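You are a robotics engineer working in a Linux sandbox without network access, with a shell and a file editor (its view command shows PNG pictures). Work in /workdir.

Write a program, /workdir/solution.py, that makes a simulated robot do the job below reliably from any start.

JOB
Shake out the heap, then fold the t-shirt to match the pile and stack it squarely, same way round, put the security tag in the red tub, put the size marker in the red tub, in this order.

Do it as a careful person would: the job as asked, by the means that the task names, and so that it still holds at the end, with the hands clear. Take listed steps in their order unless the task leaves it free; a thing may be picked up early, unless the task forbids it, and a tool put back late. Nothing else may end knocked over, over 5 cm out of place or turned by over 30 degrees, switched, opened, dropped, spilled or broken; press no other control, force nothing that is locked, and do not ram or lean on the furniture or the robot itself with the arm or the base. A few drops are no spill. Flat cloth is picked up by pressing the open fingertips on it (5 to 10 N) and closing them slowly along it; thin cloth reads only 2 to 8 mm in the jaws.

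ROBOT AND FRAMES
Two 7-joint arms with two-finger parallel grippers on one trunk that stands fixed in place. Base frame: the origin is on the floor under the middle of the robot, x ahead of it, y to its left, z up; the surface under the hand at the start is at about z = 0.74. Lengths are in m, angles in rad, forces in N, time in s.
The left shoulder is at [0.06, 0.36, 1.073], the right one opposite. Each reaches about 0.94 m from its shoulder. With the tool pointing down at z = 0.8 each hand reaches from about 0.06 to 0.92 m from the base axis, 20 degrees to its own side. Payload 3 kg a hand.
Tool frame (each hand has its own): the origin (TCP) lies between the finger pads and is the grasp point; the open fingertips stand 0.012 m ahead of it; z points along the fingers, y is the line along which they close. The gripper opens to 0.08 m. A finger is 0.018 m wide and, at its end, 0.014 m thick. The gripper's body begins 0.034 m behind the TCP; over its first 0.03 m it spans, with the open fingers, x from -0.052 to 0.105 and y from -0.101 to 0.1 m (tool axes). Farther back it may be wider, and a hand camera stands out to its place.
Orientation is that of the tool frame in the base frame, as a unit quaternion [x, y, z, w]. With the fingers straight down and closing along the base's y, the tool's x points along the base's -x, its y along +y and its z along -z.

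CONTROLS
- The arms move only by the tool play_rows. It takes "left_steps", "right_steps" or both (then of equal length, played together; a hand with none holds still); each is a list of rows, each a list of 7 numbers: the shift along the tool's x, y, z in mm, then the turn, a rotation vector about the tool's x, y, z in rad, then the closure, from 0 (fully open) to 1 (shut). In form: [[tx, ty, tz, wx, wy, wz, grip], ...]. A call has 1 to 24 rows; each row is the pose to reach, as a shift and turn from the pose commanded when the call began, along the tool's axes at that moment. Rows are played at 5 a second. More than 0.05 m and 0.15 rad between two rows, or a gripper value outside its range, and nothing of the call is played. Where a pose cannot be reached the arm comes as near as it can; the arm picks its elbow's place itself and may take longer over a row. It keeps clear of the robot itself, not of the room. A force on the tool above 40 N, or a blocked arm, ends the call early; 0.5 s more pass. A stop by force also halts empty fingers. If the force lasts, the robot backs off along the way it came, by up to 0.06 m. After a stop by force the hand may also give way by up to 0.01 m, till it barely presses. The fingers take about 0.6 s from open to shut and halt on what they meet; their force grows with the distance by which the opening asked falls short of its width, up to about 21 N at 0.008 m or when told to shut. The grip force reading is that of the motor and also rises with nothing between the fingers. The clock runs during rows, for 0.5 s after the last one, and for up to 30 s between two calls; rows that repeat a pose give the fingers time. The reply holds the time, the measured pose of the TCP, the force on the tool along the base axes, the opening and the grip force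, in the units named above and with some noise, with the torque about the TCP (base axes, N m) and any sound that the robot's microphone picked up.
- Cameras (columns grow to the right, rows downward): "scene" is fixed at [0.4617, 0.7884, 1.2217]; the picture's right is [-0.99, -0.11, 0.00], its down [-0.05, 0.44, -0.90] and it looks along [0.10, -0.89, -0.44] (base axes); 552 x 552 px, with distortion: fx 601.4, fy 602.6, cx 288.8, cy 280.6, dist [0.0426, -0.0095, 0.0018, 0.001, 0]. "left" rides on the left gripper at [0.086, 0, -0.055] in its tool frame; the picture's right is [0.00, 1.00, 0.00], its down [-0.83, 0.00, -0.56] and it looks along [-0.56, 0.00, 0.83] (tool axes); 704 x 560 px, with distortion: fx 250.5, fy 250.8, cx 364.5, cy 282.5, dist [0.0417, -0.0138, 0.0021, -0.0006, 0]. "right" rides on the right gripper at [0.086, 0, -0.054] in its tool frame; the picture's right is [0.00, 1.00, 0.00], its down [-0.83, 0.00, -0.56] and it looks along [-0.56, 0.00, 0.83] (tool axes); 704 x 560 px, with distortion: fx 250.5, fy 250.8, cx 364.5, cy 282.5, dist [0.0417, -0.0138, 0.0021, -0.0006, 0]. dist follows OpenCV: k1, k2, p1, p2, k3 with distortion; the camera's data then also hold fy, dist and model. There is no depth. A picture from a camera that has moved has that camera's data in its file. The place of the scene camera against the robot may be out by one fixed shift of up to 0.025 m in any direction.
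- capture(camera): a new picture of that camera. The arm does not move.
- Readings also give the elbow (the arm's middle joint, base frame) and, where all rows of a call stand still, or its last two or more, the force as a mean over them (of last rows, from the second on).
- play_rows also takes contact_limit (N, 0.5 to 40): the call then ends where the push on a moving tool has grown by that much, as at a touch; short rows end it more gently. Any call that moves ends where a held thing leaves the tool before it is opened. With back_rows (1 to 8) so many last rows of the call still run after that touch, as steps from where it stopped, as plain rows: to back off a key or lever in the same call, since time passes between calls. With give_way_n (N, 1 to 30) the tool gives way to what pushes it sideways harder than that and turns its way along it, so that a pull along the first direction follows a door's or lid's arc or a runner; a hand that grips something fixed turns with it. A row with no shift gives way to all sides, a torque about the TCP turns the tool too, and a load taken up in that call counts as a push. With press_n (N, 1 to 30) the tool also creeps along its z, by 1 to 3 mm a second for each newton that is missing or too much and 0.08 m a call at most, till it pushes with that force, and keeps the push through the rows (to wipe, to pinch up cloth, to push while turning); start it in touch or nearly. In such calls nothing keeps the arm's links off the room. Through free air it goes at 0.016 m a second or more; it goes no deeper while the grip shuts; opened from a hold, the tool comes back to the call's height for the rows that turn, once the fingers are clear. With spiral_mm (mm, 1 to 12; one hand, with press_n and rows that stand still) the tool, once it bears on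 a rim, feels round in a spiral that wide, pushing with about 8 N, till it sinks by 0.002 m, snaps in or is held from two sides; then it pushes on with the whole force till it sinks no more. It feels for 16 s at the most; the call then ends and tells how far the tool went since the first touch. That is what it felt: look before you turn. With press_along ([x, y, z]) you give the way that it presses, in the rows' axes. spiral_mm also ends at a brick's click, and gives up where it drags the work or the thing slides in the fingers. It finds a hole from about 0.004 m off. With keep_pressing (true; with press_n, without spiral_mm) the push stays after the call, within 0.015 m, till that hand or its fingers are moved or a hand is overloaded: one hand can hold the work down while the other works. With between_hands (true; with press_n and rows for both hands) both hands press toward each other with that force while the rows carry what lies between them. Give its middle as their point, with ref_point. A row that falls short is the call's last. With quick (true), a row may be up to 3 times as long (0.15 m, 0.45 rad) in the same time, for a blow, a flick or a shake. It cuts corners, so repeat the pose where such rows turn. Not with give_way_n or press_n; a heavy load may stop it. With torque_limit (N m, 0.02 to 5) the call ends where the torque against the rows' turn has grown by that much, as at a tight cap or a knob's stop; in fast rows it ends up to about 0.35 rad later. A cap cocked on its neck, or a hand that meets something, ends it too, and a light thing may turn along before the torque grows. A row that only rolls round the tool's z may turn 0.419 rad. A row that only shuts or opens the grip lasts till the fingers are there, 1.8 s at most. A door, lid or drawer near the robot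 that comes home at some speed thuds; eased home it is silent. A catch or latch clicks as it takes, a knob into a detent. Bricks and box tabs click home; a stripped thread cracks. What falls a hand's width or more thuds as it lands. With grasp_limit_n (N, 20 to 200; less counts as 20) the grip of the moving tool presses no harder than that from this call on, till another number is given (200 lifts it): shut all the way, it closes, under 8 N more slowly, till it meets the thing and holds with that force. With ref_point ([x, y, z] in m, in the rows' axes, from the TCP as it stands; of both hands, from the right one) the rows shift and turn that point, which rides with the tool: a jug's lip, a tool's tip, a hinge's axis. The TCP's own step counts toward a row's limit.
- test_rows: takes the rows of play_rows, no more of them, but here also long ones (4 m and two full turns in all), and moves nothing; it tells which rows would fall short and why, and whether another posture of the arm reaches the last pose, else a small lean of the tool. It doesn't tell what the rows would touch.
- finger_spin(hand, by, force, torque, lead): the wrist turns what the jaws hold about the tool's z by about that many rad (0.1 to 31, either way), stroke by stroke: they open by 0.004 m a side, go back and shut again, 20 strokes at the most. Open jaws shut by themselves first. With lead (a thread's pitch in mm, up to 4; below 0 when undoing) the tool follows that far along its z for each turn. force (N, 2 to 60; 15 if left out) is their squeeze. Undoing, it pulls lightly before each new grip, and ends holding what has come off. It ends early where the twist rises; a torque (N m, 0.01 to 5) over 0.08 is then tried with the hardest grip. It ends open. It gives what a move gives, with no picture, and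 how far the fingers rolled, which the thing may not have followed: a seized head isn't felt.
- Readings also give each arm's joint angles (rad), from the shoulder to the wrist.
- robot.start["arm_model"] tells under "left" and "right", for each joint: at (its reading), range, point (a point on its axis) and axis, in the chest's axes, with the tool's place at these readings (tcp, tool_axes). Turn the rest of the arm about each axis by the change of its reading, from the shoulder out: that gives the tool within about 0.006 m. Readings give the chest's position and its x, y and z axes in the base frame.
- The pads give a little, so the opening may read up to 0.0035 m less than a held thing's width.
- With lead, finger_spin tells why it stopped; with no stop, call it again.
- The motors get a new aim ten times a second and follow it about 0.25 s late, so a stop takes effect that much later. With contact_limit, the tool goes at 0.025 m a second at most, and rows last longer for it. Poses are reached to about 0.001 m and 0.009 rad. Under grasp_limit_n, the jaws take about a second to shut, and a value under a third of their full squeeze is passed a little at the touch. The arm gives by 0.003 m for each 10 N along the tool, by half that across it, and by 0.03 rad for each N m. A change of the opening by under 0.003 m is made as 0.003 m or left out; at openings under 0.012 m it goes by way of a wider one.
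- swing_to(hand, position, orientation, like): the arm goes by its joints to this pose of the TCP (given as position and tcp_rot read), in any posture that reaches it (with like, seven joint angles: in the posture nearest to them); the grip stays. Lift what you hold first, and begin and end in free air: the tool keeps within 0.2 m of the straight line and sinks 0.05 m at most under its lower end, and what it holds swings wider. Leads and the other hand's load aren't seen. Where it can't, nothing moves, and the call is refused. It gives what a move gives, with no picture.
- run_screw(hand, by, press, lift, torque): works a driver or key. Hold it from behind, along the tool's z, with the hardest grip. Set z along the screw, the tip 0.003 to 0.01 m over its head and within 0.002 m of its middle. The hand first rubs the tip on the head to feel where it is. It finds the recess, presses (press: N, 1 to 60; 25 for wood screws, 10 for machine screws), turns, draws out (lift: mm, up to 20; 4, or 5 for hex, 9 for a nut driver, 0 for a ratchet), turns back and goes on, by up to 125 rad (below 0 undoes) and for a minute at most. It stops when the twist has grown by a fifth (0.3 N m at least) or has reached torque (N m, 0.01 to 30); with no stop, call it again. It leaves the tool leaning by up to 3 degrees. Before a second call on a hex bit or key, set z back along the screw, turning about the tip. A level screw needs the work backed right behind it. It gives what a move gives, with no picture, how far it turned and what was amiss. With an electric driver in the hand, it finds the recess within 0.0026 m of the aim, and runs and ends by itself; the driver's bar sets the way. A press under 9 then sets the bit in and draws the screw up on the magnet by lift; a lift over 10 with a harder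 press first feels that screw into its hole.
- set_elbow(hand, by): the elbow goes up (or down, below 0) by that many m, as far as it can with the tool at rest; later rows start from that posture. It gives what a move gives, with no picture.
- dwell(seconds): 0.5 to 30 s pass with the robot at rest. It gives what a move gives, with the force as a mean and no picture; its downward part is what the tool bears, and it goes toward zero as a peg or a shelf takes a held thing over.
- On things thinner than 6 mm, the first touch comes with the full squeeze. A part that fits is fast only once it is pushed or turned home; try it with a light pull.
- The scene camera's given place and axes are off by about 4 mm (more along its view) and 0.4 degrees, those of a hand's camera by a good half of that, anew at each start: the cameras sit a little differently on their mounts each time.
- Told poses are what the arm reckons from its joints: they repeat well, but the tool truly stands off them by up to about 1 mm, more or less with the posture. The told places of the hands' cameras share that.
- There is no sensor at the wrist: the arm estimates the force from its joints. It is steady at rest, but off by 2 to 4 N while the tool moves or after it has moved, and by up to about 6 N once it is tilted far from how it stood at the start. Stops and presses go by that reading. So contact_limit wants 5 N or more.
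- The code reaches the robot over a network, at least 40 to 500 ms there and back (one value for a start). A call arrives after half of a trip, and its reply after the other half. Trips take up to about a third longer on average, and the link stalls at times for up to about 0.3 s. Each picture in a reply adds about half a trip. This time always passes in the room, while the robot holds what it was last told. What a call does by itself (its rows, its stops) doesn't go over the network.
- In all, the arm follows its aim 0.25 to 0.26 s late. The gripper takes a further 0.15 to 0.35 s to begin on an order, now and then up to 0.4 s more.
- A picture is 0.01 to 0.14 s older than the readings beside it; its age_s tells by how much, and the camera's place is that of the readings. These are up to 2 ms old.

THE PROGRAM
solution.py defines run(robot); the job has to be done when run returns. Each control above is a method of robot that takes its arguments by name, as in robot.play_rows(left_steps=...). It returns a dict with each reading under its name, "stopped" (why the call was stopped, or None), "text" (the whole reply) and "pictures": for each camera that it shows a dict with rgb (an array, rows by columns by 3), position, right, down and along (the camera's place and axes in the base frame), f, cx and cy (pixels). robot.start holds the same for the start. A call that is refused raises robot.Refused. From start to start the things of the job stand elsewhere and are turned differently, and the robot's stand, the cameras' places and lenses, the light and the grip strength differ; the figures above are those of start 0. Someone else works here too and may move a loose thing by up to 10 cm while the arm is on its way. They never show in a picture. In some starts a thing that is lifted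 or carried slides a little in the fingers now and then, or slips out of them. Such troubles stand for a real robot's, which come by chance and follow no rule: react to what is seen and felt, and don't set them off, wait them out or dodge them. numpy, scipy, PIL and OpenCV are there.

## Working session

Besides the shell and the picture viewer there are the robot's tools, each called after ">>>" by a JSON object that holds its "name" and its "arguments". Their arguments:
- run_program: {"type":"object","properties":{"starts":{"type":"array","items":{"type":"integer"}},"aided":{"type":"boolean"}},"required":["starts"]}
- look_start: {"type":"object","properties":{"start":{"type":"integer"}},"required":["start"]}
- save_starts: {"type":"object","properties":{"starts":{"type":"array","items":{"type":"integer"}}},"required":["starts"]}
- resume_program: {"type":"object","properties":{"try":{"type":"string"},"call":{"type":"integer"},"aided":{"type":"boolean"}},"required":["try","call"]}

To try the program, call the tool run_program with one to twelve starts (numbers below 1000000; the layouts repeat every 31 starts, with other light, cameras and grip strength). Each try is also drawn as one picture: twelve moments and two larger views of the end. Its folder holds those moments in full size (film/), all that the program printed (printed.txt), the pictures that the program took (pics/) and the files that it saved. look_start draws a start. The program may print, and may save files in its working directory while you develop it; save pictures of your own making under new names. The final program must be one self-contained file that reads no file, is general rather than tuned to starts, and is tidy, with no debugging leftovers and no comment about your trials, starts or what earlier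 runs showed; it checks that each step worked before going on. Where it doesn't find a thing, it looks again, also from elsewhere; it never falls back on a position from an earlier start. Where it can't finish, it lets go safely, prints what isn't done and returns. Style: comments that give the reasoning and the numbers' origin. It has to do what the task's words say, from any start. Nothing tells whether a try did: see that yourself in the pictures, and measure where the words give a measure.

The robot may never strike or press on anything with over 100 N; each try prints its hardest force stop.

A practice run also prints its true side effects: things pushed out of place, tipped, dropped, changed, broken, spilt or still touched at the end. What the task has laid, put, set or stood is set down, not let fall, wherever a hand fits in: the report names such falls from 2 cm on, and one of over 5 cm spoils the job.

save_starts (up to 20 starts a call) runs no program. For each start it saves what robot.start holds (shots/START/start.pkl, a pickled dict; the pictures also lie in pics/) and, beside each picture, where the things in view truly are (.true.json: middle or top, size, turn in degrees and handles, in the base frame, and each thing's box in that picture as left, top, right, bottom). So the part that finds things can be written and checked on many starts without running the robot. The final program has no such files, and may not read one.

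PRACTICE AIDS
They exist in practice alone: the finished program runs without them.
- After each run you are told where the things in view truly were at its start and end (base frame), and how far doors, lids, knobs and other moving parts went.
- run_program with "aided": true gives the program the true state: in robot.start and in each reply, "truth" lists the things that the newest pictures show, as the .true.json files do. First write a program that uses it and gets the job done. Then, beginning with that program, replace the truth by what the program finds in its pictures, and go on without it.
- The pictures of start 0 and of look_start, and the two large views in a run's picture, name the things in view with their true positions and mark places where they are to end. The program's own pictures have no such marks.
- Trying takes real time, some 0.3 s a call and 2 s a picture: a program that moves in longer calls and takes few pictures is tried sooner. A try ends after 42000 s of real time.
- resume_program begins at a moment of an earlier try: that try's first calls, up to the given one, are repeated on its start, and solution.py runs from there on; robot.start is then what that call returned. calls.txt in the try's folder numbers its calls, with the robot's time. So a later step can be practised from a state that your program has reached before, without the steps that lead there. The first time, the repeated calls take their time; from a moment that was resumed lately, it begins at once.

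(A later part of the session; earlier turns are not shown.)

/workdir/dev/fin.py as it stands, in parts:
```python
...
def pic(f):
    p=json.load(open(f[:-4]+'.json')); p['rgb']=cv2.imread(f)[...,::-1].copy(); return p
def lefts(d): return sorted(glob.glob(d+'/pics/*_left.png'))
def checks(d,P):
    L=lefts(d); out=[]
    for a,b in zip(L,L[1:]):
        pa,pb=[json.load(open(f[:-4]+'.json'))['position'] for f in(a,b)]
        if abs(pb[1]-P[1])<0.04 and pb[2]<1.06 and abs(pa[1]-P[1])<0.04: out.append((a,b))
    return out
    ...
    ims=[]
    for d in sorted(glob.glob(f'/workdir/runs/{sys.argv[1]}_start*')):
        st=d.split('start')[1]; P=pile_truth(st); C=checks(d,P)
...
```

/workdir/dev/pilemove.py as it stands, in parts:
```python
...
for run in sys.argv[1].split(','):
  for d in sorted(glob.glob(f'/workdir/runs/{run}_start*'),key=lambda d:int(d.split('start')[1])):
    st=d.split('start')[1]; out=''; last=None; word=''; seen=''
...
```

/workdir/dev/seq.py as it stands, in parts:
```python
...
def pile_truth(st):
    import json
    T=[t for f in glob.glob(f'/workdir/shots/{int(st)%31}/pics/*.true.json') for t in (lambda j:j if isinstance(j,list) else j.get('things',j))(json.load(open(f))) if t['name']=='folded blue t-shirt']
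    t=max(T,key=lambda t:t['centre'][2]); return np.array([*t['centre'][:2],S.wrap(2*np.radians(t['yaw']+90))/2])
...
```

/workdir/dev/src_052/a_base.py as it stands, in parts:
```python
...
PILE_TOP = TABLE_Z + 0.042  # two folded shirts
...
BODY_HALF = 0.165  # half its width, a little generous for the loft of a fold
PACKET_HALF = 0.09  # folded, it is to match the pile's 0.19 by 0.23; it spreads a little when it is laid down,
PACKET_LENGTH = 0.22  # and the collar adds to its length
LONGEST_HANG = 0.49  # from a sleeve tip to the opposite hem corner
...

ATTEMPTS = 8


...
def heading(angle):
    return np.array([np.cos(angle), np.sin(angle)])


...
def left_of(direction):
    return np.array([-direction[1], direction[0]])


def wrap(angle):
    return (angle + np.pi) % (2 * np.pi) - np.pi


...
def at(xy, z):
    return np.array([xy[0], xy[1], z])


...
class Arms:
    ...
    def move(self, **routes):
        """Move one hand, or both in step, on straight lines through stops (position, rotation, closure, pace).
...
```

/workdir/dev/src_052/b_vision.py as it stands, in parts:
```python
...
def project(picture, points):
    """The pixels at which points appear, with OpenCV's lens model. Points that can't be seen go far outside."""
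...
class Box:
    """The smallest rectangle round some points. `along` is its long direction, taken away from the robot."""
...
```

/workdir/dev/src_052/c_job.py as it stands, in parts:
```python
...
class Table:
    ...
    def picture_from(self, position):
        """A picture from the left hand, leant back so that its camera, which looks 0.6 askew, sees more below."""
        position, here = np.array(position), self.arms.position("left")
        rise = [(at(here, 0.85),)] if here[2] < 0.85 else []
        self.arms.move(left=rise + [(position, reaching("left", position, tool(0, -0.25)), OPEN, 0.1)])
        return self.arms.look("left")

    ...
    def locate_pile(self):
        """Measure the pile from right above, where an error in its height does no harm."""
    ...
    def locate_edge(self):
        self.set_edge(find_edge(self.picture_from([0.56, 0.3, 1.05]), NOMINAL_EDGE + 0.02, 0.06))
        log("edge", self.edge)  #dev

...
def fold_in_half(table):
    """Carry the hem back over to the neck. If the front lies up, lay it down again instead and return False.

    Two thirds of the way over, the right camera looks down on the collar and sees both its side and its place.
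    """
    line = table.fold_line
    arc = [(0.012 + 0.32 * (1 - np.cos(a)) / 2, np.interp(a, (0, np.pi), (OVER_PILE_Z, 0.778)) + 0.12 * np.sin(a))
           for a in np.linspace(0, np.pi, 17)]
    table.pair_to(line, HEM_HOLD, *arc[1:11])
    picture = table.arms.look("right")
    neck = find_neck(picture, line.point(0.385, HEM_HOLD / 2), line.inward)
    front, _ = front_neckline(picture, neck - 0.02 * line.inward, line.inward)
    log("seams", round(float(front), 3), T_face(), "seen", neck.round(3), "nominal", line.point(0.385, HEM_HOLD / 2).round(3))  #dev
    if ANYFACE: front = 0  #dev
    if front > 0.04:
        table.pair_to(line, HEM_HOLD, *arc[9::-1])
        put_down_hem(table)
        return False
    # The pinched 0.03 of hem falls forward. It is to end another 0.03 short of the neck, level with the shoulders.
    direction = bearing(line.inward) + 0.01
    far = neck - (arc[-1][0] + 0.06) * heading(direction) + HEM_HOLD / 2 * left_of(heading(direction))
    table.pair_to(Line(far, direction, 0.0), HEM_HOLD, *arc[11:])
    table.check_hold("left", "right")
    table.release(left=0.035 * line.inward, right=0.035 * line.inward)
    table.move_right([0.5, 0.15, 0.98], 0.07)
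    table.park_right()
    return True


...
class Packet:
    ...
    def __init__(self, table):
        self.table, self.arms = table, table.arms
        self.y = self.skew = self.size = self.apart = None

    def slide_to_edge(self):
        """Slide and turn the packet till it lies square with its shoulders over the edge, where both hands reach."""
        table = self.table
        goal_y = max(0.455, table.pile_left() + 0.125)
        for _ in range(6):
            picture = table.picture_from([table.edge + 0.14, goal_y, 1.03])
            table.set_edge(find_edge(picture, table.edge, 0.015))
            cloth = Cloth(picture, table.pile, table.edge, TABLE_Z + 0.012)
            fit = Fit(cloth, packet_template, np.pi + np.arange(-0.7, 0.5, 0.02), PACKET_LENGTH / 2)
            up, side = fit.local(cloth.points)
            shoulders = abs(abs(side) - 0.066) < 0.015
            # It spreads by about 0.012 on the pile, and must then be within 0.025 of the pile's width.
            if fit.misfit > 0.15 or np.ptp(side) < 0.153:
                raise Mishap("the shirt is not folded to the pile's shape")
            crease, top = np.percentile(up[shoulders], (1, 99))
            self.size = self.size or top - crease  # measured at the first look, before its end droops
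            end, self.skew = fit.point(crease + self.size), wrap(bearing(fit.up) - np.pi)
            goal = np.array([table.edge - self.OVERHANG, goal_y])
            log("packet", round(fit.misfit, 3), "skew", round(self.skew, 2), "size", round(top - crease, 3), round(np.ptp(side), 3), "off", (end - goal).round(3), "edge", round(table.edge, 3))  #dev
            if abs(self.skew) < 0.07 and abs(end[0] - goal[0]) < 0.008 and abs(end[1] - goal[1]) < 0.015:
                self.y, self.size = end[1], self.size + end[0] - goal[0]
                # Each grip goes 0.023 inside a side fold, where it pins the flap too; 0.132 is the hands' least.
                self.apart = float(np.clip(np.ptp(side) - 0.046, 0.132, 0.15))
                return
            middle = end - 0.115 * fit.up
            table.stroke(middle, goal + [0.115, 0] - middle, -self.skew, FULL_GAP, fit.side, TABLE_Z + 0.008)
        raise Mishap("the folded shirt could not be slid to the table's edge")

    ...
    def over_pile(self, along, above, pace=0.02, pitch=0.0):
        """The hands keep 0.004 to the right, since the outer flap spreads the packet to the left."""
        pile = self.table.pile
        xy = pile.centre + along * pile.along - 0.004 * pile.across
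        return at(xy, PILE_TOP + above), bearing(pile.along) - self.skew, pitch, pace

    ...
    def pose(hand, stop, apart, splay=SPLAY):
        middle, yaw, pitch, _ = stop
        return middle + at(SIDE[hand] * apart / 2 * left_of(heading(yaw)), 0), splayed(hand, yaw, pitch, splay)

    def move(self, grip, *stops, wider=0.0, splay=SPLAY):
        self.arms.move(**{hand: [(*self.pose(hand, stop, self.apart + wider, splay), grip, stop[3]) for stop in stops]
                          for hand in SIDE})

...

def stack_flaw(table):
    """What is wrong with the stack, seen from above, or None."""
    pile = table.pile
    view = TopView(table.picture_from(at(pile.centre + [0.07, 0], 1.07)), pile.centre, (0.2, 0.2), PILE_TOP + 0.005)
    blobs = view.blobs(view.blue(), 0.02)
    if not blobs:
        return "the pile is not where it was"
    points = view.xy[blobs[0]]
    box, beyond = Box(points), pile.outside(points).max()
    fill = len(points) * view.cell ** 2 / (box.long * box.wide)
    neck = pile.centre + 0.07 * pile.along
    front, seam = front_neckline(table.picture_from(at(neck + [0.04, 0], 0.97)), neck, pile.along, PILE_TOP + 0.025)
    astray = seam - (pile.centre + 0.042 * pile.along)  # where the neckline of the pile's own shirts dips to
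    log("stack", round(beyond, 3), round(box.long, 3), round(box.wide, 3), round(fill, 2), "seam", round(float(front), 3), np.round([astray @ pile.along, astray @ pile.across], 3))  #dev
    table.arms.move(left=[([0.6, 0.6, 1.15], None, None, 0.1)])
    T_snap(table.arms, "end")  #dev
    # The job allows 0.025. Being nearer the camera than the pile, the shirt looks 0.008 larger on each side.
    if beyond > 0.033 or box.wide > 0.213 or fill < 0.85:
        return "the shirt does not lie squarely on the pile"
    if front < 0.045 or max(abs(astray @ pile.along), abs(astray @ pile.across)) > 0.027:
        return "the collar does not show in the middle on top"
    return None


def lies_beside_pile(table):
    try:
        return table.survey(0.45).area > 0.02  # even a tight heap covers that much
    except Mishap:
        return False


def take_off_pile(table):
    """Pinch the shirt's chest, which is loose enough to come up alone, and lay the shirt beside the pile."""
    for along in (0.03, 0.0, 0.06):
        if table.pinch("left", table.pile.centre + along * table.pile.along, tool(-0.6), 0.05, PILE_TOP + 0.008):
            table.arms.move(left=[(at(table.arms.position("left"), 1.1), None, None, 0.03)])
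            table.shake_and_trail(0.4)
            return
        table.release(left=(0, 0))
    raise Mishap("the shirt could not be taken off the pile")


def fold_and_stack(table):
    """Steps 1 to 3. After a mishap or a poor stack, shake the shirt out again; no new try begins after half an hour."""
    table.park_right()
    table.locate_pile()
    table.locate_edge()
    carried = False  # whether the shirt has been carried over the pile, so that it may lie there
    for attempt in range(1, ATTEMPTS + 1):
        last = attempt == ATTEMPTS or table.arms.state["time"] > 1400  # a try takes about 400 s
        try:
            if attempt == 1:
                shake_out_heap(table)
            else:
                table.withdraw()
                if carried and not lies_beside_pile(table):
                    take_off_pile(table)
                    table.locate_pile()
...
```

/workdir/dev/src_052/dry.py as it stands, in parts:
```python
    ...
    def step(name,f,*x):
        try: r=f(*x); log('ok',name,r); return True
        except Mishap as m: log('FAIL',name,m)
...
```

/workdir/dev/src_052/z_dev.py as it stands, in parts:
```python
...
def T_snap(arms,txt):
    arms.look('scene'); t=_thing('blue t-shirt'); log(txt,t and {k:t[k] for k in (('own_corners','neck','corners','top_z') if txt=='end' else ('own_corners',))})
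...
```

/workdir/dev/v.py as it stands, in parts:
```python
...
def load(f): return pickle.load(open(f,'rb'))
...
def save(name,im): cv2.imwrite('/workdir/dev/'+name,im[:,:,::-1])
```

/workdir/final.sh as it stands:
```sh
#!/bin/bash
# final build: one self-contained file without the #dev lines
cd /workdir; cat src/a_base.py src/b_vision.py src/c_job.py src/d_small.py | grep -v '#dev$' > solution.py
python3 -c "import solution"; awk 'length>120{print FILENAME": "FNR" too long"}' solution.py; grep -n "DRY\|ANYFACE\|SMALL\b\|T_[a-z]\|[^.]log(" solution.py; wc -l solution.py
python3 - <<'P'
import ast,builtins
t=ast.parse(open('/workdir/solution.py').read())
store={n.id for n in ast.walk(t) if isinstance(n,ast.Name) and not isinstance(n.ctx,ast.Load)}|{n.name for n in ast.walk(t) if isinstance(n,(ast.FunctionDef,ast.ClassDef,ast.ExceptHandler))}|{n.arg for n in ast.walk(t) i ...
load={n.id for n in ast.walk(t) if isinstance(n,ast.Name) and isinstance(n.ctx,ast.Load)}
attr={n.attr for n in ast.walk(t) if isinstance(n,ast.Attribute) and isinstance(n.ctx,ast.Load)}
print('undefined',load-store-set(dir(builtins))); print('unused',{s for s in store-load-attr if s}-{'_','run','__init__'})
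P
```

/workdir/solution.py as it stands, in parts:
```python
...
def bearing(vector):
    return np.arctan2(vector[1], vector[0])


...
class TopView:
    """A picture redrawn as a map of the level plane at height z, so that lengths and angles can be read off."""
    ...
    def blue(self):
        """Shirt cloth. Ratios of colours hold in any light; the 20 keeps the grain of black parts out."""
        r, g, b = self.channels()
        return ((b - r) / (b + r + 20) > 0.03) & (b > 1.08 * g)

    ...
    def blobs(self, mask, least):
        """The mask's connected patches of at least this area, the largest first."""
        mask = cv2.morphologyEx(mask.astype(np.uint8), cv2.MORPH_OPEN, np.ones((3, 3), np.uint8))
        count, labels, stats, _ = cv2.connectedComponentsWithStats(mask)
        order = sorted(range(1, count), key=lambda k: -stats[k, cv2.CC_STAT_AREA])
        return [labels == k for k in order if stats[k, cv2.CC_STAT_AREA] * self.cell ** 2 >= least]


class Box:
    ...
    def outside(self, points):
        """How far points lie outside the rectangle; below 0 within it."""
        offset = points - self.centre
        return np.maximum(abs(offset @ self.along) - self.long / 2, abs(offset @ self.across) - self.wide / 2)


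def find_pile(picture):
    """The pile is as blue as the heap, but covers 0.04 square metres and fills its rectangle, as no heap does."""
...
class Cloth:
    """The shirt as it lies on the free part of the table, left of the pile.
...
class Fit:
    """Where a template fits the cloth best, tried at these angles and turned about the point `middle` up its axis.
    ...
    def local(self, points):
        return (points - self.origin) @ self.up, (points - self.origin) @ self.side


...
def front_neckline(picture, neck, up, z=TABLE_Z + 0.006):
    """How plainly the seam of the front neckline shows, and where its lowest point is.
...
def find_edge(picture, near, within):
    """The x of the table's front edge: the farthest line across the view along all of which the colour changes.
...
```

View /workdir/dev/o.png

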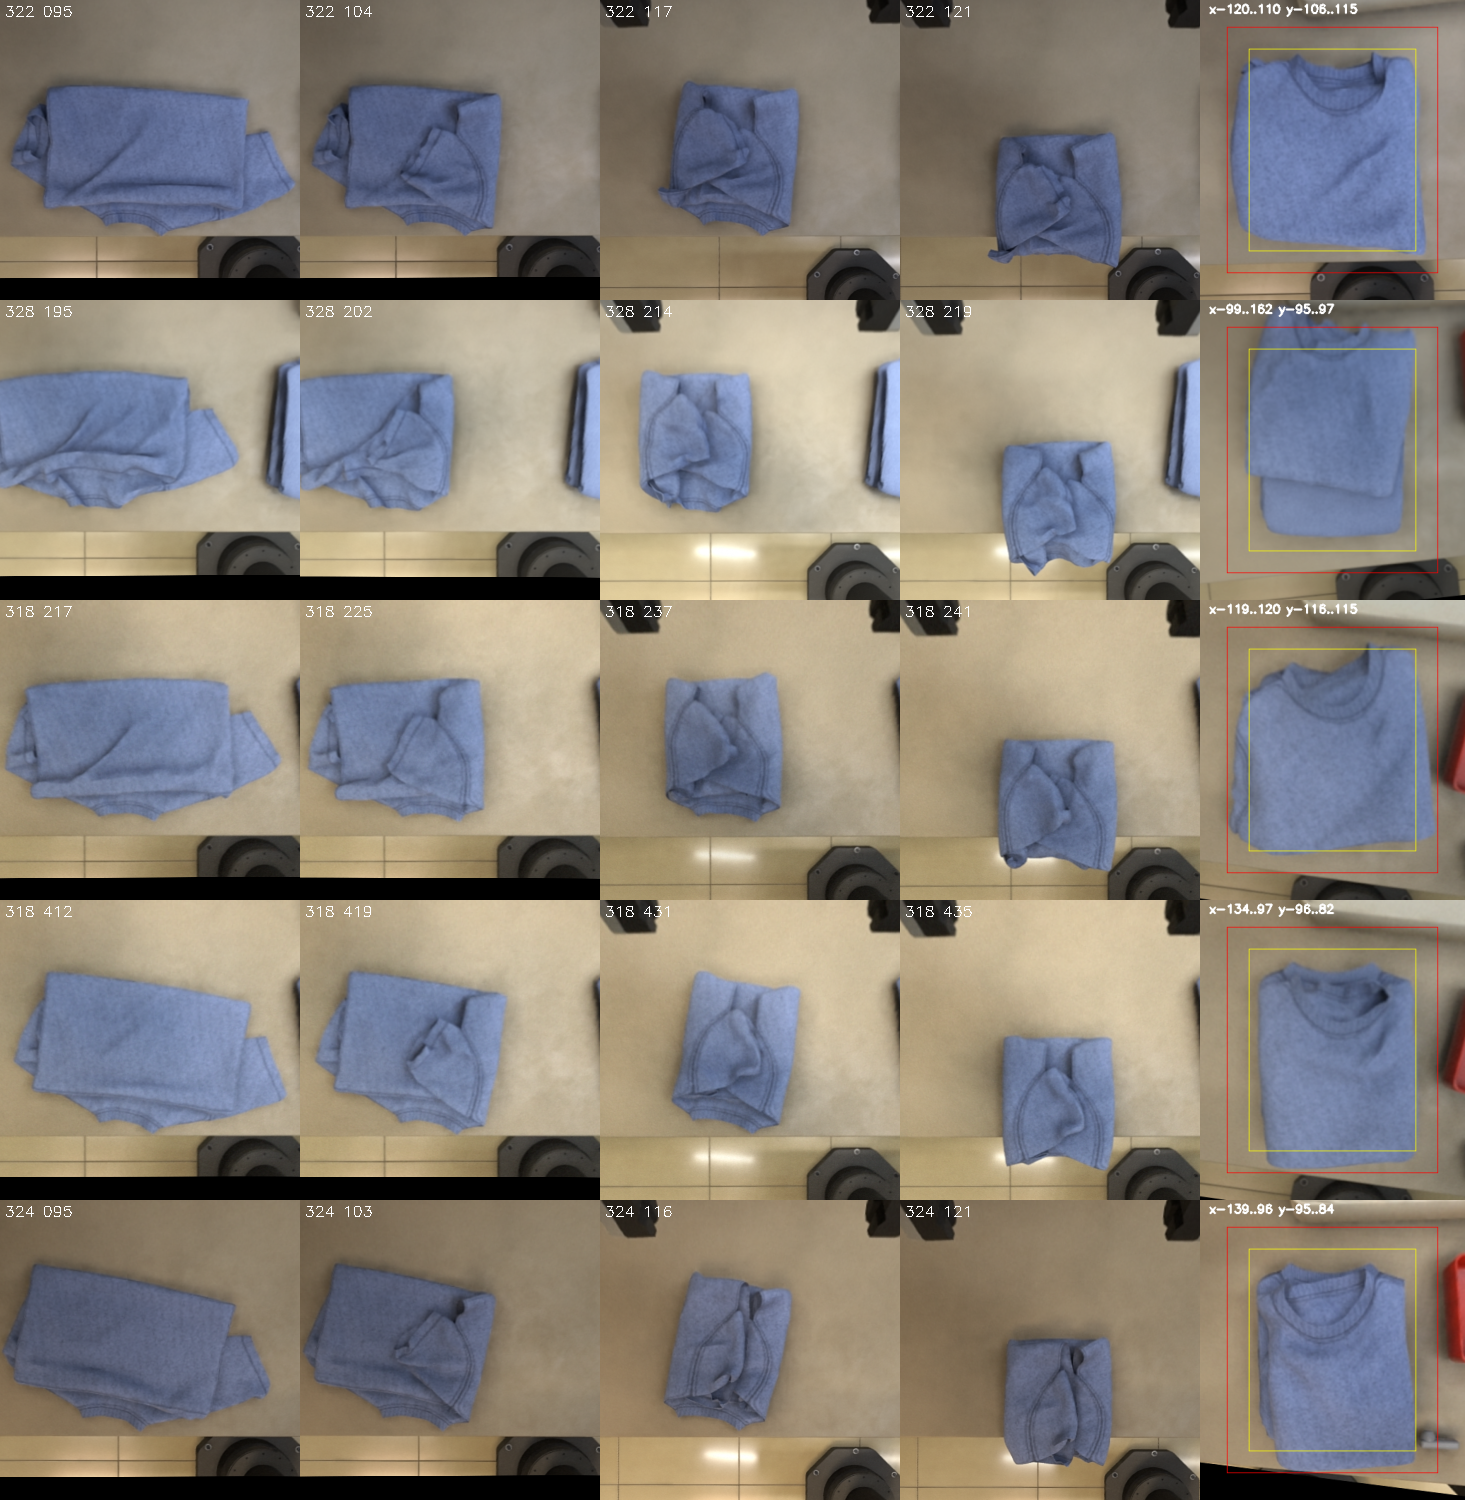

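```bash
cd /workdir; grep -n "crease, radius" dev/src_046/c_job.py dev/src_048/c_job.py runs/048_start180/solution.py src/c_job.py; cat > dev/fin3.py <<'E'
from fin import *
R=[]
for run in sys.argv[1].split(','):
  for d in sorted(glob.glob(f'/workdir/runs/{run}_start*')):
    st=d.split('start')[1]; P=pile_truth(st); L=lefts(d); pos=lambda f:json.load(open(f[:-4]+'.json'))['position']
    for a,b in checks(d,P):
        i=L.index(a); j=i-1
        while abs(pos(L[j])[1]-P[1])>0.04: j-=1
        pile=S.find_pile(pic(L[j])); W=[]
        fs=[f for f in L[j+1:i] if pos(f)[2]>1]
        for f in(fs[0],fs[-1]):
            p=pic(f); e=S.find_edge(p,0.47 if int(st)%31==23 else 0.42,0.015); c=S.Cloth(p,pile,e,0.752); fit=S.Fit(c,S.packet_template,np.pi+np.arange(-.7,.5,.02),.11)
            up,side=fit.local(c.points); sh=abs(abs(side)-.066)<.015; cr,tp=np.percentile(up[sh],(1,99))
            W.append((tp-cr,np.ptp(side),np.ptp(side[abs(up-0.035)<0.015]),np.ptp(side[abs(up-0.11)<0.015]),np.ptp(side[abs(up-0.17)<0.01])))
        v=S.TopView(pic(a),pile.centre,(0.19,0.17),0.795,0.001,S.bearing(pile.along)); q=(v.xy[v.blobs(v.blue(),0.01)[0]]-pile.centre)@v.axes.T*1000
        near=[q[abs(q[:,1]-y)<10,0].min() for y in(55,-55)]; mid=q[abs(q[:,0]+40)<50]
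        neck=pile.centre+0.07*pile.along; fr,seam=S.front_neckline(pic(b),neck,pile.along,0.807); ast=(seam-pile.centre-0.042*pile.along)@v.axes.T*1000
        W=(np.array(W)*1000).round().astype(int)
        R.append((W[0,1],f"{run}:{st} n{len(fs)} size {W[0,0]} droop {W[0,0]-W[1,0]:3d} w {W[0,1:]} -> {W[1,1:]} | near {near[0]:.0f},{near[1]:.0f} y {mid[:,1].min():.0f}..{mid[:,1].max():.0f} w {np.ptp(mid[:,1]):.0f} seam {ast.round()} {fr:.3f}"))
for r in sorted(R): print(r[1])
E
cd dev; python3 fin3.py 048,052
```

```text
dev/src_048/c_job.py:657:        crease, radius = np.array([0.006 - self.size / 2, 0.012]), self.size - self.OVERHANG - 0.013
runs/048_start180/solution.py:1225:        crease, radius = np.array([0.006 - self.size / 2, 0.012]), self.size - self.OVERHANG - 0.013
src/c_job.py:656:        crease, radius = np.array([0.004 - self.size / 2, 0.012]), self.size - self.OVERHANG - 0.013
048:191 n2 size 220 droop  22 w [166 156 165 163] -> [166 156 164 162] | near -127,-122 y -96..85 w 181 seam [-4.  6.] 0.094
048:199 n2 size 218 droop  20 w [168 160 166 161] -> [168 159 168 162] | near -107,-106 y -91..85 w 176 seam [14.  4.] 0.101
048:180 n3 size 223 droop  21 w [169 163 169 162] -> [171 162 171 164] | near -116,-118 y -95..84 w 179 seam [2. 2.] 0.092
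052:324 n2 size 212 droop  24 w [169 165 169 164] -> [167 161 167 162] | near -134,-129 y -96..84 w 180 seam [-11.  10.] 0.150
048:183 n2 size 220 droop  22 w [170 159 168 167] -> [169 158 168 166] | near -114,-109 y -90..94 w 184 seam [ 9. -1.] 0.094
048:195 n2 size 224 droop  14 w [170 164 170 164] -> [173 164 173 166] | near -114,-114 y -86..88 w 174 seam [8. 9.] 0.076
048:197 n2 size 212 droop  16 w [172 170 170 168] -> [171 168 171 166] | near -101,-101 y -95..98 w 193 seam [19. 13.] 0.096
052:327 n2 size 224 droop  20 w [172 170 171 170] -> [174 169 173 170] | near -115,-117 y -85..91 w 176 seam [ -1. -14.] 0.104
048:192 n2 size 214 droop  20 w [173 159 170 171] -> [173 158 172 168] | near -125,-120 y -95..86 w 181 seam [-10.  11.] 0.095
048:185 n2 size 221 droop  16 w [176 169 175 168] -> [176 168 176 168] | near -101,-102 y -95..96 w 191 seam [14. -7.] 0.118
052:318 n2 size 219 droop  18 w [176 170 174 171] -> [176 171 175 170] | near -131,-126 y -95..86 w 181 seam [ -2. -25.] 0.124
052:337 n2 size 224 droop  24 w [176 170 173 170] -> [174 170 173 168] | near -113,-116 y -86..94 w 180 seam [3. 9.] 0.089
052:339 n2 size 220 droop  22 w [176 172 175 174] -> [178 173 178 174] | near -112,-116 y -90..97 w 187 seam [-3.  3.] 0.059
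052:328 n2 size 196 droop  12 w [177 173 176 170] -> [179 176 178 166] | near -100,-99 y -84..97 w 181 seam [61. -1.] 0.058
048:190 n2 size 210 droop  18 w [178 174 178 174] -> [182 173 182 170] | near -99,-108 y -82..108 w 190 seam [14. 11.] 0.079
048:187 n2 size 214 droop  16 w [179 174 179 172] -> [183 174 183 172] | near -99,-99 y -103..113 w 216 seam [23. 16.] 0.077
052:312 n2 size 220 droop  18 w [180 177 178 173] -> [180 175 180 172] | near -106,-109 y -93..105 w 198 seam [  4. -12.] 0.048
052:322 n2 size 211 droop  16 w [180 178 177 171] -> [182 176 180 168] | near -103,-108 y -91..118 w 209 seam [-3. -4.] 0.091
052:328 n2 size 216 droop  21 w [181 177 179 176] -> [183 175 182 178] | near -108,-113 y -99..98 w 197 seam [-2. -5.] 0.071
048:181 n2 size 218 droop  19 w [182 176 179 182] -> [182 173 181 180] | near -107,-106 y -95..109 w 204 seam [ 5. -3.] 0.089
052:310 n2 size 219 droop  21 w [182 178 181 178] -> [183 177 183 178] | near -103,-121 y -89..114 w 203 seam [-1. -6.] 0.086
052:333 n2 size 217 droop  17 w [182 179 182 178] -> [185 179 184 180] | near -112,-110 y -103..100 w 203 seam [0. 8.] 0.097
048:189 n2 size 218 droop  20 w [183 173 177 178] -> [182 170 181 176] | near -118,-116 y -91..98 w 189 seam [-2. 13.] 0.099
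052:332 n2 size 225 droop  21 w [183 182 183 178] -> [185 180 185 180] | near -118,-110 y -105..91 w 196 seam [7. 7.] 0.076
052:318 n2 size 209 droop  13 w [185 175 183 181] -> [185 176 185 180] | near -115,-103 y -114..121 w 235 seam [-3. -2.] 0.078
052:329 n2 size 196 droop   7 w [185 181 180 173] -> [186 183 183 168] | near -108,-118 y -86..105 w 191 seam [-17.  11.] 0.097
052:322 n2 size 218 droop  21 w [212 190 196 210] -> [210 190 199 196] | near -104,-114 y -103..118 w 221 seam [ 3. -3.] 0.098
```

```bash
cd /workdir; grep -h -o "open [0-9.]*" runs/048_start180/log.txt | tr '\n' ' '; for d in runs/048_*; do grep -h -o "open [0-9.]*" $d/log.txt | sort | tail -1; done | tr '\n' ' '; cat > dev/fin4.py <<'E'
from fin import *
ims=[]
for d in sorted(glob.glob(f'/workdir/runs/{sys.argv[1]}_start*')):
    st=d.split('start')[1]; P=pile_truth(st); p=pic(d+'/pics/000_scene.png')
    im=cv2.imread(sorted(glob.glob(d+'/film/*.png'))[-1])[...,::-1]; H,W=p['rgb'].shape[:2]; k=min(640/W,400/H)
    c=np.array([*P[:2],0.78]); uv=S.project(p,c)*k+[(640-W*k)/2,(400-H*k)/2]; h=int(k*p['f']*0.2/np.linalg.norm(c-p['position']))
    t=cv2.resize(cv2.getRectSubPix(np.ascontiguousarray(im),(2*h,int(1.5*h)),tuple(map(float,uv))),(380,285),interpolation=cv2.INTER_CUBIC); cv2.putText(t,st,(4,18),0,.6,(255,255,0),2); ims.append(t)
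while len(ims)%4: ims.append(ims[0]*0)
save('o.png',np.vstack([np.hstack(ims[k:k+4]) for k in range(0,len(ims),4)]))
E
cd dev; python3 fin4.py 052
```

```text
open 0.2 open 0.2 open 0.2 open 0.33 open 0.34 open 0.6 open 0.65 open 0.66 open 0.53 open 0.52 open 0.53 open 0.38 open 0.25 open 0.25 open 0.25 open 0.23 open 0.24 open 0.24 open 0.22 open 0.08 open 0.2 open 0.26 open 0.26 open 0.26 open 0.26 open 0.26 open 0.26 open 0.26 open 0.26 open 0.26 open 0.26 open 0.26 open 0.26 open 0.26 open 0.26 open 0.26 open 0.26 open 0.66 open 0.7 open 0.7 open 0.71 open 0.7 open 0.57 open 0.69 open 0.69 open 0.69 open 0.7 open 0.7 open 0.71 
```

View /workdir/dev/o.png

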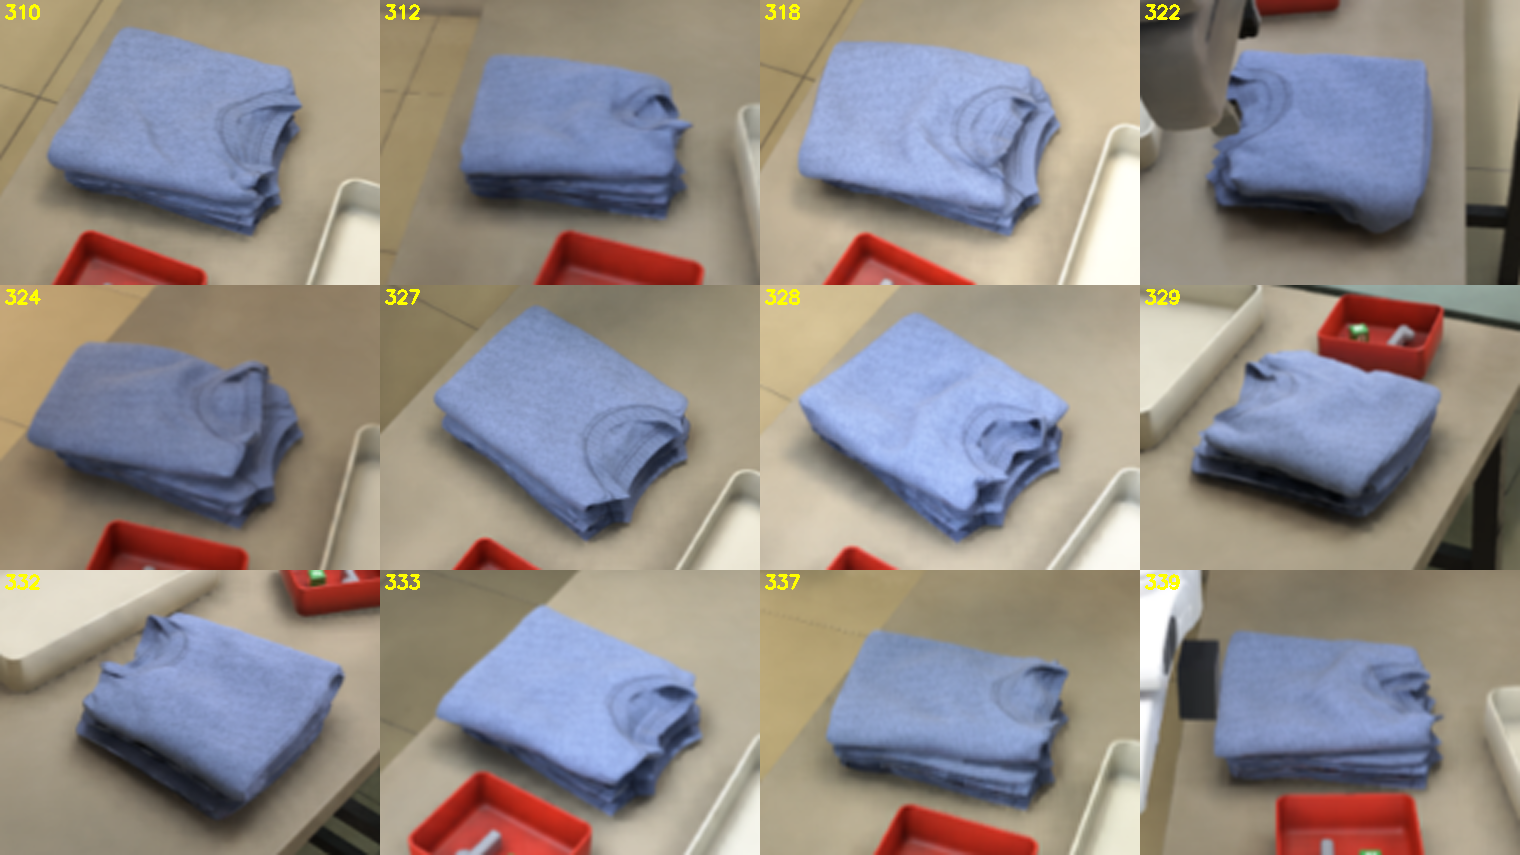

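```bash
cd /workdir; cat > dev/fin5.py <<'E'
from fin import *
for run in sys.argv[1].split(','):
  for d in sorted(glob.glob(f'/workdir/runs/{run}_start*')):
    st=d.split('start')[1]; P=pile_truth(st); L=lefts(d); pos=lambda f:json.load(open(f[:-4]+'.json'))['position']
    for a,b in checks(d,P):
        j=L.index(a)-1
        while abs(pos(L[j])[1]-P[1])>0.04: j-=1
        pile=S.find_pile(pic(L[j]))
        v=S.TopView(pic(a),pile.centre,(0.2,0.2),0.795); pts=v.xy[v.blobs(v.blue(),0.02)[0]]; box=S.Box(pts)
        x,y=(pts-pile.centre)@pile.along,(pts-pile.centre)@pile.across
        by=np.array([-x.min()-pile.long/2,x.max()-pile.long/2,y.max()-pile.wide/2,-y.min()-pile.wide/2])*1000
        fr,seam=S.front_neckline(pic(b),pile.centre+0.07*pile.along,pile.along,0.807); ast=seam-pile.centre-0.042*pile.along
        print(f"{run}:{st} pile {pile.long*1e3:.0f}x{pile.wide*1e3:.0f} near/far/left/right {by.round().astype(int)} box {box.long*1e3:.0f}x{box.wide*1e3:.0f} rot {np.degrees(S.wrap(4*(S.bearing(box.along)-S.bearing(pile.along)))/4):.0f} fill {len(pts)*4e-6/box.long/box.wide:.2f} seam {ast@pile.along*1e3:.0f},{ast@pile.across*1e3:.0f} {fr:.3f}")
E
cd dev; python3 fin5.py 048,052; diff src_048/c_job.py ../src/c_job.py
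```

```text
048:180 pile 213x177 near/far/left/right [11 14 -4  7] box 238x181 rot -0 fill 0.92 seam 2,2 0.092
048:181 pile 212x178 near/far/left/right [ 2 11 19  7] box 226x203 rot -0 fill 0.94 seam 5,-3 0.089
048:183 pile 213x179 near/far/left/right [ 7 16  5  0] box 234x184 rot 1 fill 0.88 seam 9,-1 0.094
048:185 pile 213x178 near/far/left/right [-4 20  7  7] box 228x190 rot -1 fill 0.94 seam 14,-7 0.118
048:187 pile 211x174 near/far/left/right [-2 19 25 16] box 226x215 rot -1 fill 0.88 seam 23,16 0.077
048:189 pile 215x177 near/far/left/right [11  7 12  5] box 231x194 rot 2 fill 0.93 seam -2,13 0.099
048:190 pile 209x173 near/far/left/right [ 2 18 21 -3] box 224x186 rot -2 fill 0.92 seam 14,11 0.079
048:191 pile 215x178 near/far/left/right [19 -4 -4  7] box 229x181 rot 1 fill 0.93 seam -4,6 0.094
048:192 pile 212x176 near/far/left/right [20 -2  3  7] box 226x179 rot 4 fill 0.94 seam -10,11 0.095
048:195 pile 212x178 near/far/left/right [ 9 10 -1 -2] box 231x174 rot -0 fill 0.93 seam 8,9 0.076
048:197 pile 213x175 near/far/left/right [-4 16 11  8] box 224x191 rot 2 fill 0.91 seam 19,13 0.096
048:199 pile 213x177 near/far/left/right [ 1 10 -4  3] box 225x176 rot 0 fill 0.92 seam 14,4 0.101
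052:310 pile 213x177 near/far/left/right [16  8 25  1] box 220x204 rot -9 fill 0.89 seam -1,-6 0.086
052:312 pile 213x177 near/far/left/right [ 3 14 15  4] box 229x196 rot -1 fill 0.86 seam 4,-12 0.048
052:318 pile 214x177 near/far/left/right [ 8 16 32 26] box 235x229 rot 5 fill 0.85 seam -3,-2 0.078
052:318 pile 213x177 near/far/left/right [25 -4 -3  7] box 234x180 rot 1 fill 0.93 seam -2,-25 0.124
052:322 pile 218x178 near/far/left/right [11  3 29 15] box 233x220 rot 1 fill 0.88 seam 3,-3 0.098
052:322 pile 216x180 near/far/left/right [ 0  6 28  2] box 223x208 rot -2 fill 0.89 seam -3,-4 0.091
052:324 pile 212x177 near/far/left/right [30 -3 -4  8] box 239x176 rot 4 fill 0.91 seam -11,10 0.150
052:327 pile 214x177 near/far/left/right [11  5  3  2] box 231x179 rot -2 fill 0.92 seam -1,-14 0.104
052:328 pile 211x176 near/far/left/right [-4 57 10  7] box 262x187 rot -4 fill 0.88 seam 61,-1 0.058
052:328 pile 213x175 near/far/left/right [ 9 -2 11 12] box 217x199 rot -2 fill 0.90 seam -2,-5 0.071
052:329 pile 212x176 near/far/left/right [12 -4 16 10] box 222x190 rot -7 fill 0.90 seam -17,11 0.097
052:332 pile 214x178 near/far/left/right [12 10  3 17] box 228x197 rot 4 fill 0.91 seam 7,7 0.076
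052:333 pile 214x177 near/far/left/right [ 5  3 12 15] box 222x204 rot 0 fill 0.91 seam 0,8 0.097
052:337 pile 217x178 near/far/left/right [ 8  7  6 -3] box 231x181 rot -2 fill 0.91 seam 3,9 0.089
052:339 pile 212x176 near/far/left/right [10  3  9  2] box 225x187 rot 1 fill 0.91 seam -3,3 0.059
520c520
<     half = PACKET_HALF - 0.006  # a fold bulges out that far beyond its line
---
>     half = PACKET_HALF - 0.004  # a fold bulges out that far beyond its line
535,536c535
<         # The second fold is thicker and bulges more; it also makes up for most of the first one's error.
<         half -= 0.002 + np.clip(0.7 * (edge - PACKET_HALF), -0.02, 0.02)
---
>         half -= np.clip(0.7 * (edge - PACKET_HALF), -0.02, 0.02)  # the second fold makes up for the first one's error
657c656
<         crease, radius = np.array([0.006 - self.size / 2, 0.012]), self.size - self.OVERHANG - 0.013
---
>         crease, radius = np.array([0.004 - self.size / 2, 0.012]), self.size - self.OVERHANG - 0.013
```

```bash
cd /workdir; sed -n 215,232p src/b_vision.py; cat > dev/t_pileneck.py <<'E'
from fin import *
for d in sorted(glob.glob('/workdir/runs/05[012]_start*')+glob.glob('/workdir/runs/048_start*')):
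    st=d.split('start')[1]; P=pile_truth(st); pos=lambda f:json.load(open(f[:-4]+'.json'))['position']
    f=[f for f in lefts(d)[1:4] if abs(pos(f)[1]-P[1])<0.04][-1]; p=pic(f); pile=S.find_pile(p)
    (a,s),(b,_)=[S.front_neckline(p,pile.centre+0.07*k*pile.along,k*pile.along,S.PILE_TOP) for k in(1,-1)]
    print(f"{st}:{a:.3f}/{b:.3f}({(s-pile.centre)@pile.along*1e3:.0f},{(s-pile.centre)@pile.across*1e3:.0f})",end='  ')
E
cd dev; python3 t_pileneck.py
```

```text
    dark *= cv2.erode(blue.astype(np.uint8), np.ones((9, 9), np.uint8))
    rows = np.arange(len(blue))[:, None]
    depth = np.where(blue, rows, 0).max(0) - rows
    seam = np.zeros_like(dark)
    # Try arcs 72 mm wide with radii of 26 to 55 mm; an arc counts for as dark as 70 % of its points are.
    for bend in (0.009, 0.012, 0.015, 0.019):
        for tilt in np.linspace(-0.36, 0.36, 7):
            along = [np.roll(dark, (-round(bend * d * d + tilt * d), -d), (0, 1)) for d in range(-36, 37, 4)]
            seam = np.maximum(seam, np.percentile(along, 30, axis=0))
    seam *= (depth > 31) & (depth < 70) & (abs((view.xy - neck) @ left_of(up)) < 0.055)
    return seam.max(), view.xy.reshape(-1, 2)[seam.argmax()]


def find_edge(picture, near, within):
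    """The x of the table's front edge: the farthest line across the view along all of which the colour changes.

    Nearer lines belong to the floor and the robot's stand.
    """
180:0.085/0.008(42,3)  181:0.072/0.006(42,7)  183:0.091/0.008(42,3)  185:0.104/0.010(42,8)  187:0.082/0.009(41,-4)  189:0.093/0.007(42,7)  190:0.079/0.009(42,2)  191:0.093/0.010(42,7)  192:0.071/0.008(42,-2)  195:0.055/0.006(43,-3)  197:0.108/0.009(42,3)  199:0.096/0.010(43,6)  0:0.103/0.011(42,7)  10:0.079/0.009(43,-3)  13:0.091/0.009(43,7)  14:0.094/0.009(42,2)  15:0.082/0.007(42,1)  16:0.082/0.009(42,6)  22:0.083/0.008(42,2)  26:0.090/0.009(42,8)  29:0.049/0.006(43,7)  30:0.062/0.005(41,1)  4:0.076/0.010(43,9)  9:0.061/0.007(41,2)  31:0.066/0.008(43,-3)  35:0.055/0.006(42,9)  41:0.084/0.009(42,7)  46:0.057/0.008(42,2)  53:0.089/0.009(42,-2)  310:0.083/0.008(42,6)  312:0.058/0.007(42,2)  318:0.065/0.005(43,-3)  322:0.085/0.009(41,6)  324:0.093/0.010(42,3)  327:0.090/0.009(42,2)  328:0.058/0.004(41,2)  329:0.092/0.007(42,3)  332:0.059/0.007(42,3)  333:0.105/0.010(42,6)  337:0.072/0.007(42,7)  339:0.092/0.011(42,2)  
```

```bash
cd /workdir; python3 - <<'E'
s=open('src/c_job.py').read()
def rep(a,b):
    global s
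    assert s.count(a)==1,a
    s=s.replace(a,b)
rep("half = PACKET_HALF - 0.004  # a fold bulges","half = PACKET_HALF - 0.006  # a fold bulges")
rep("""            # It spreads by about 0.012 on the pile, and must then be within 0.025 of the pile's width.
            if fit.misfit > 0.15 or np.ptp(side) < 0.153:""","""            # It spreads by 0.005 to 0.02 on the pile, and must then be within 0.025 of the pile's width.
            self.width = np.ptp(side)
            if fit.misfit > 0.15 or not 0.16 < self.width < 0.205:""")
rep("self.y = self.skew = self.size = self.apart = None","self.y = self.skew = self.size = self.width = None")
rep("""                # Each grip goes 0.023 inside a side fold, where it pins the flap too; 0.132 is the hands' least.
                self.apart = float(np.clip(np.ptp(side) - 0.046, 0.132, 0.15))
""","")
rep("""        self.arms.move(**{hand: [(*self.pose(hand, stop, self.apart + wider, splay), grip, stop[3]) for stop in stops]""",
"""        # Each grip goes 0.023 inside a side fold, where it pins the flap too; 0.132 is the hands' least.
        apart = np.clip(self.width - 0.046, 0.132, 0.15) + wider
        self.arms.move(**{hand: [(*self.pose(hand, stop, apart, splay), grip, stop[3]) for stop in stops]""")
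rep('''"""The hands keep 0.004 to the right, since the outer flap spreads the packet to the left."""
        pile = self.table.pile
        xy = pile.centre + along * pile.along - 0.004 * pile.across''','''"""The hands keep a little to the right: the outer flap spreads to the left, the more the shorter it is."""
        pile = self.table.pile
        xy = pile.centre + along * pile.along - np.interp(self.width, (0.17, 0.182), (0.003, 0.008)) * pile.across''')
rep("np.array([0.004 - self.size / 2, 0.012])","np.array([0.007 - self.size / 2, 0.012])")
a=s.index("def stack_flaw"); b=s.index("def lies_beside_pile")
s=s[:a]+'''def collar_in_place(table, z):
    """Whether a front neckline shows at this height in the middle of the pile's far end.

    On a neatly folded shirt it dips to 0.042 from the centre.
    """
    pile = table.pile
    neck = pile.centre + 0.07 * pile.along
    front, seam = front_neckline(table.picture_from(at(neck + [0.04, 0], 0.97)), neck, pile.along, z)
    astray = seam - (pile.centre + 0.042 * pile.along)
    log("seam", round(float(front), 3), np.round([astray @ pile.along, astray @ pile.across], 3))  #dev
    return front > SEAM_SHOWS and max(abs(astray @ pile.along), abs(astray @ pile.across)) < TOLERANCE


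def stack_flaw(table):
    """What is wrong with the stack, seen from above, or None. A fold is widest at half its height of 0.026."""
    pile = table.pile
    view = TopView(table.picture_from(at(pile.centre + [0.07, 0], 1.07)), pile.centre, (0.2, 0.2), PILE_TOP + 0.013)
    collar_shows = collar_in_place(table, PILE_TOP + 0.026)
    table.arms.move(left=[([0.6, 0.6, 1.15], None, None, 0.1)])
    T_snap(table.arms, "end")  #dev
    blobs = view.blobs(view.blue(), 0.02)
    if not blobs:
        return "the pile is not where it was"
    points = view.xy[blobs[0]]
    box = Box(points)
    fill = len(points) * view.cell ** 2 / (box.long * box.wide)  # about 0.9, for the shoulders slope
    if pile.outside(points).max() > TOLERANCE or box.wide > 0.185 + TOLERANCE or fill < 0.85:
        return "the shirt does not lie squarely on the pile"
    return None if collar_shows else "the collar does not show in the middle on top"


'''+s[b:]
rep("    if front > 0.04:\n","    if front > SEAM_SHOWS:\n")
rep("""    table.locate_pile()
    table.locate_edge()
""","""    table.locate_pile()
    if not collar_in_place(table, PILE_TOP):
        print("The pile shows no collar at its far end, so the shirt may not come to lie the same way round.")
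    table.locate_edge()
""")
rep('''"""Steps 1 to 3. After a mishap or a poor stack, shake the shirt out again; no new try begins after half an hour."""''','''"""Steps 1 to 3. After a mishap or a poor stack, shake the shirt out again, for about half an hour in all."""''')
rep("# a try takes about 400 s","# an attempt takes about 400 s")
rep("box.wide > 0.185 + TOLERANCE","box.wide > PILE_WIDTH + TOLERANCE")
open('src/c_job.py','w').write(s)
s=open('src/a_base.py').read()
rep("""PACKET_HALF = 0.09  # folded, it is to match the pile's 0.19 by 0.23; it spreads a little when it is laid down,
""","""PILE_WIDTH = 0.185  # the pile's shirts are this wide and about 0.225 long
PACKET_HALF = 0.09  # the shirt is folded a little smaller, since it spreads when it is laid down
""")
rep("""ATTEMPTS = 8
""","""TOLERANCE = 0.022  # the job allows the stack 0.025, and the hand cameras measure to about 0.003
SEAM_SHOWS = 0.04  # half of the share by which a seam is darker than the cloth beside it
ATTEMPTS = 8
""")
open('src/a_base.py','w').write(s)
E
./final.sh; diff dev/final_052.py solution.py | grep -c '^[<>]'; cat src/dry.py; grep -n "\.apart" src/*.py
```

```text
1483 solution.py
undefined set()
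unused set()
67
DRY=True; ATTEMPTS=1
def run(robot):
    global DRY
    t=Table(Arms(robot)); a=t.arms
    def step(name,f,*x):
        try: r=f(*x); log('ok',name,r); return True
        except Mishap as m: log('FAIL',name,m)
    t.park_right(); t.locate_pile(); t.locate_edge()
    p=Packet(t); p.y=np.random.uniform(0.44,0.475); p.skew=np.random.choice([-0.07,0.07]); p.size=0.228; p.apart=float(np.random.choice([0.132,0.132,0.15])); log('y',round(p.y,3),p.skew,p.apart)
    step('take',p.take) and step('drape',p.drape) and step('collar',p.smooth_collar) and step('flaw',stack_flaw,t)
    DRY=False
    step('tag',SmallThing(t,TAG,find_tag).put_in_tub); step('marker',SmallThing(t,MARKER,find_marker).put_in_tub); step('withdraw',t.withdraw)
src/dry.py:9:    p=Packet(t); p.y=np.random.uniform(0.44,0.475); p.skew=np.random.choice([-0.07,0.07]); p.size=0.228; p.apart=float(np.random.choice([0.132,0.132,0.15])); log('y',round(p.y,3),p.skew,p.apart)
```

```bash
cd /workdir; cat > dev/t_second.py <<'E'
from fin import *
res={}
for d in sorted(glob.glob('/workdir/runs/0[345]?_start*')):
    st=d.split('start')[1]
    if not st.isdigit(): continue
    P=pile_truth(st); pos=lambda f:json.load(open(f[:-4]+'.json'))['position']
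    a=S.heading(P[2]); pile=S.Box(np.array([P[:2]+i*.106*a+j*.088*S.left_of(a) for i in(-1,1) for j in(-1,1)]))
    for f in [f for f in lefts(d)[1:] if pos(f)[1]>0.4 and pos(f)[2]>1.15][-2:]:
        try: c=S.Cloth(pic(f),pile,0.42)
        except S.Mishap: continue
        v=c.view; b=v.blobs(v.blue()&~c.on_pile&(v.xy[...,1]>pile.centre[1]),0.0005)
        res.setdefault(int(st)%31,[]).append((round(float(b[1].sum()*4e-6),4) if len(b)>1 else 0,f[14:]))
print({k:(max(v)[0],len(v)) for k,v in sorted(res.items())}); print(sorted(sum(res.values(),[]))[-5:])
E
cd dev; python3 t_second.py
```

```text
{0: (0, 4), 1: (0.0035, 12), 2: (0, 6), 3: (0, 12), 4: (0, 10), 5: (0, 6), 6: (0, 6), 7: (0, 4), 8: (0, 4), 9: (0, 6), 10: (0, 2), 11: (0, 10), 12: (0, 6), 13: (0, 12), 14: (0.0018, 10), 16: (0.0032, 4), 17: (0, 4), 18: (0, 6), 19: (0, 10), 20: (0, 2), 22: (0.0006, 4), 23: (0, 10), 24: (0, 2), 25: (0, 8), 26: (0, 7), 27: (0, 8), 28: (0, 6), 29: (0, 4), 30: (0, 6)}
[(0, '052_start339/pics/190_left.png'), (0.0006, '042_start115/pics/176_left.png'), (0.0018, '042_start107/pics/251_left.png'), (0.0032, '039_start47/pics/156_left.png'), (0.0035, '042_start94/pics/179_left.png')]
```

```bash
cd /workdir; python3 - <<'E'
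s=open('src/c_job.py').read()
def rep(a,b):
    global s
    assert s.count(a)==1,a
    s=s.replace(a,b)
a=s.index("def lies_beside_pile"); b=s.index("def take_off_pile"); f=s[a:b]; s=s[:a]+s[b:]
rep("def stack_flaw(table):",f+"def stack_flaw(table):")
rep("""    table.arms.move(left=[([0.6, 0.6, 1.15], None, None, 0.1)])
    T_snap(table.arms, "end")  #dev
""","""    if lies_beside_pile(table):  # from above, the bare pile would pass for a good stack
        return "the shirt is not on the pile"
    T_snap(table.arms, "end")  #dev
""")
rep("# about 0.9, for the shoulders slope","# about 0.9, as the shoulders slope")
open('src/c_job.py','w').write(s)
s=open('src/dry.py').read()
rep("p.apart=float(np.random.choice([0.132,0.132,0.15]))","p.width=float(np.random.choice([0.17,0.2]))"); rep("p.skew,p.apart","p.skew,p.width")
rep("step('flaw',stack_flaw,t)","step('flaw',stack_flaw,t)\n    globals()['lies_beside_pile']=lambda t:False; step('flaw',stack_flaw,t); step('collar',collar_in_place,t,PILE_TOP); t.picture_from([0.58,0.65,1.15])")
open('src/dry.py','w').write(s)
E
./mk.sh src/dry.py
```

```text
(no output)
```

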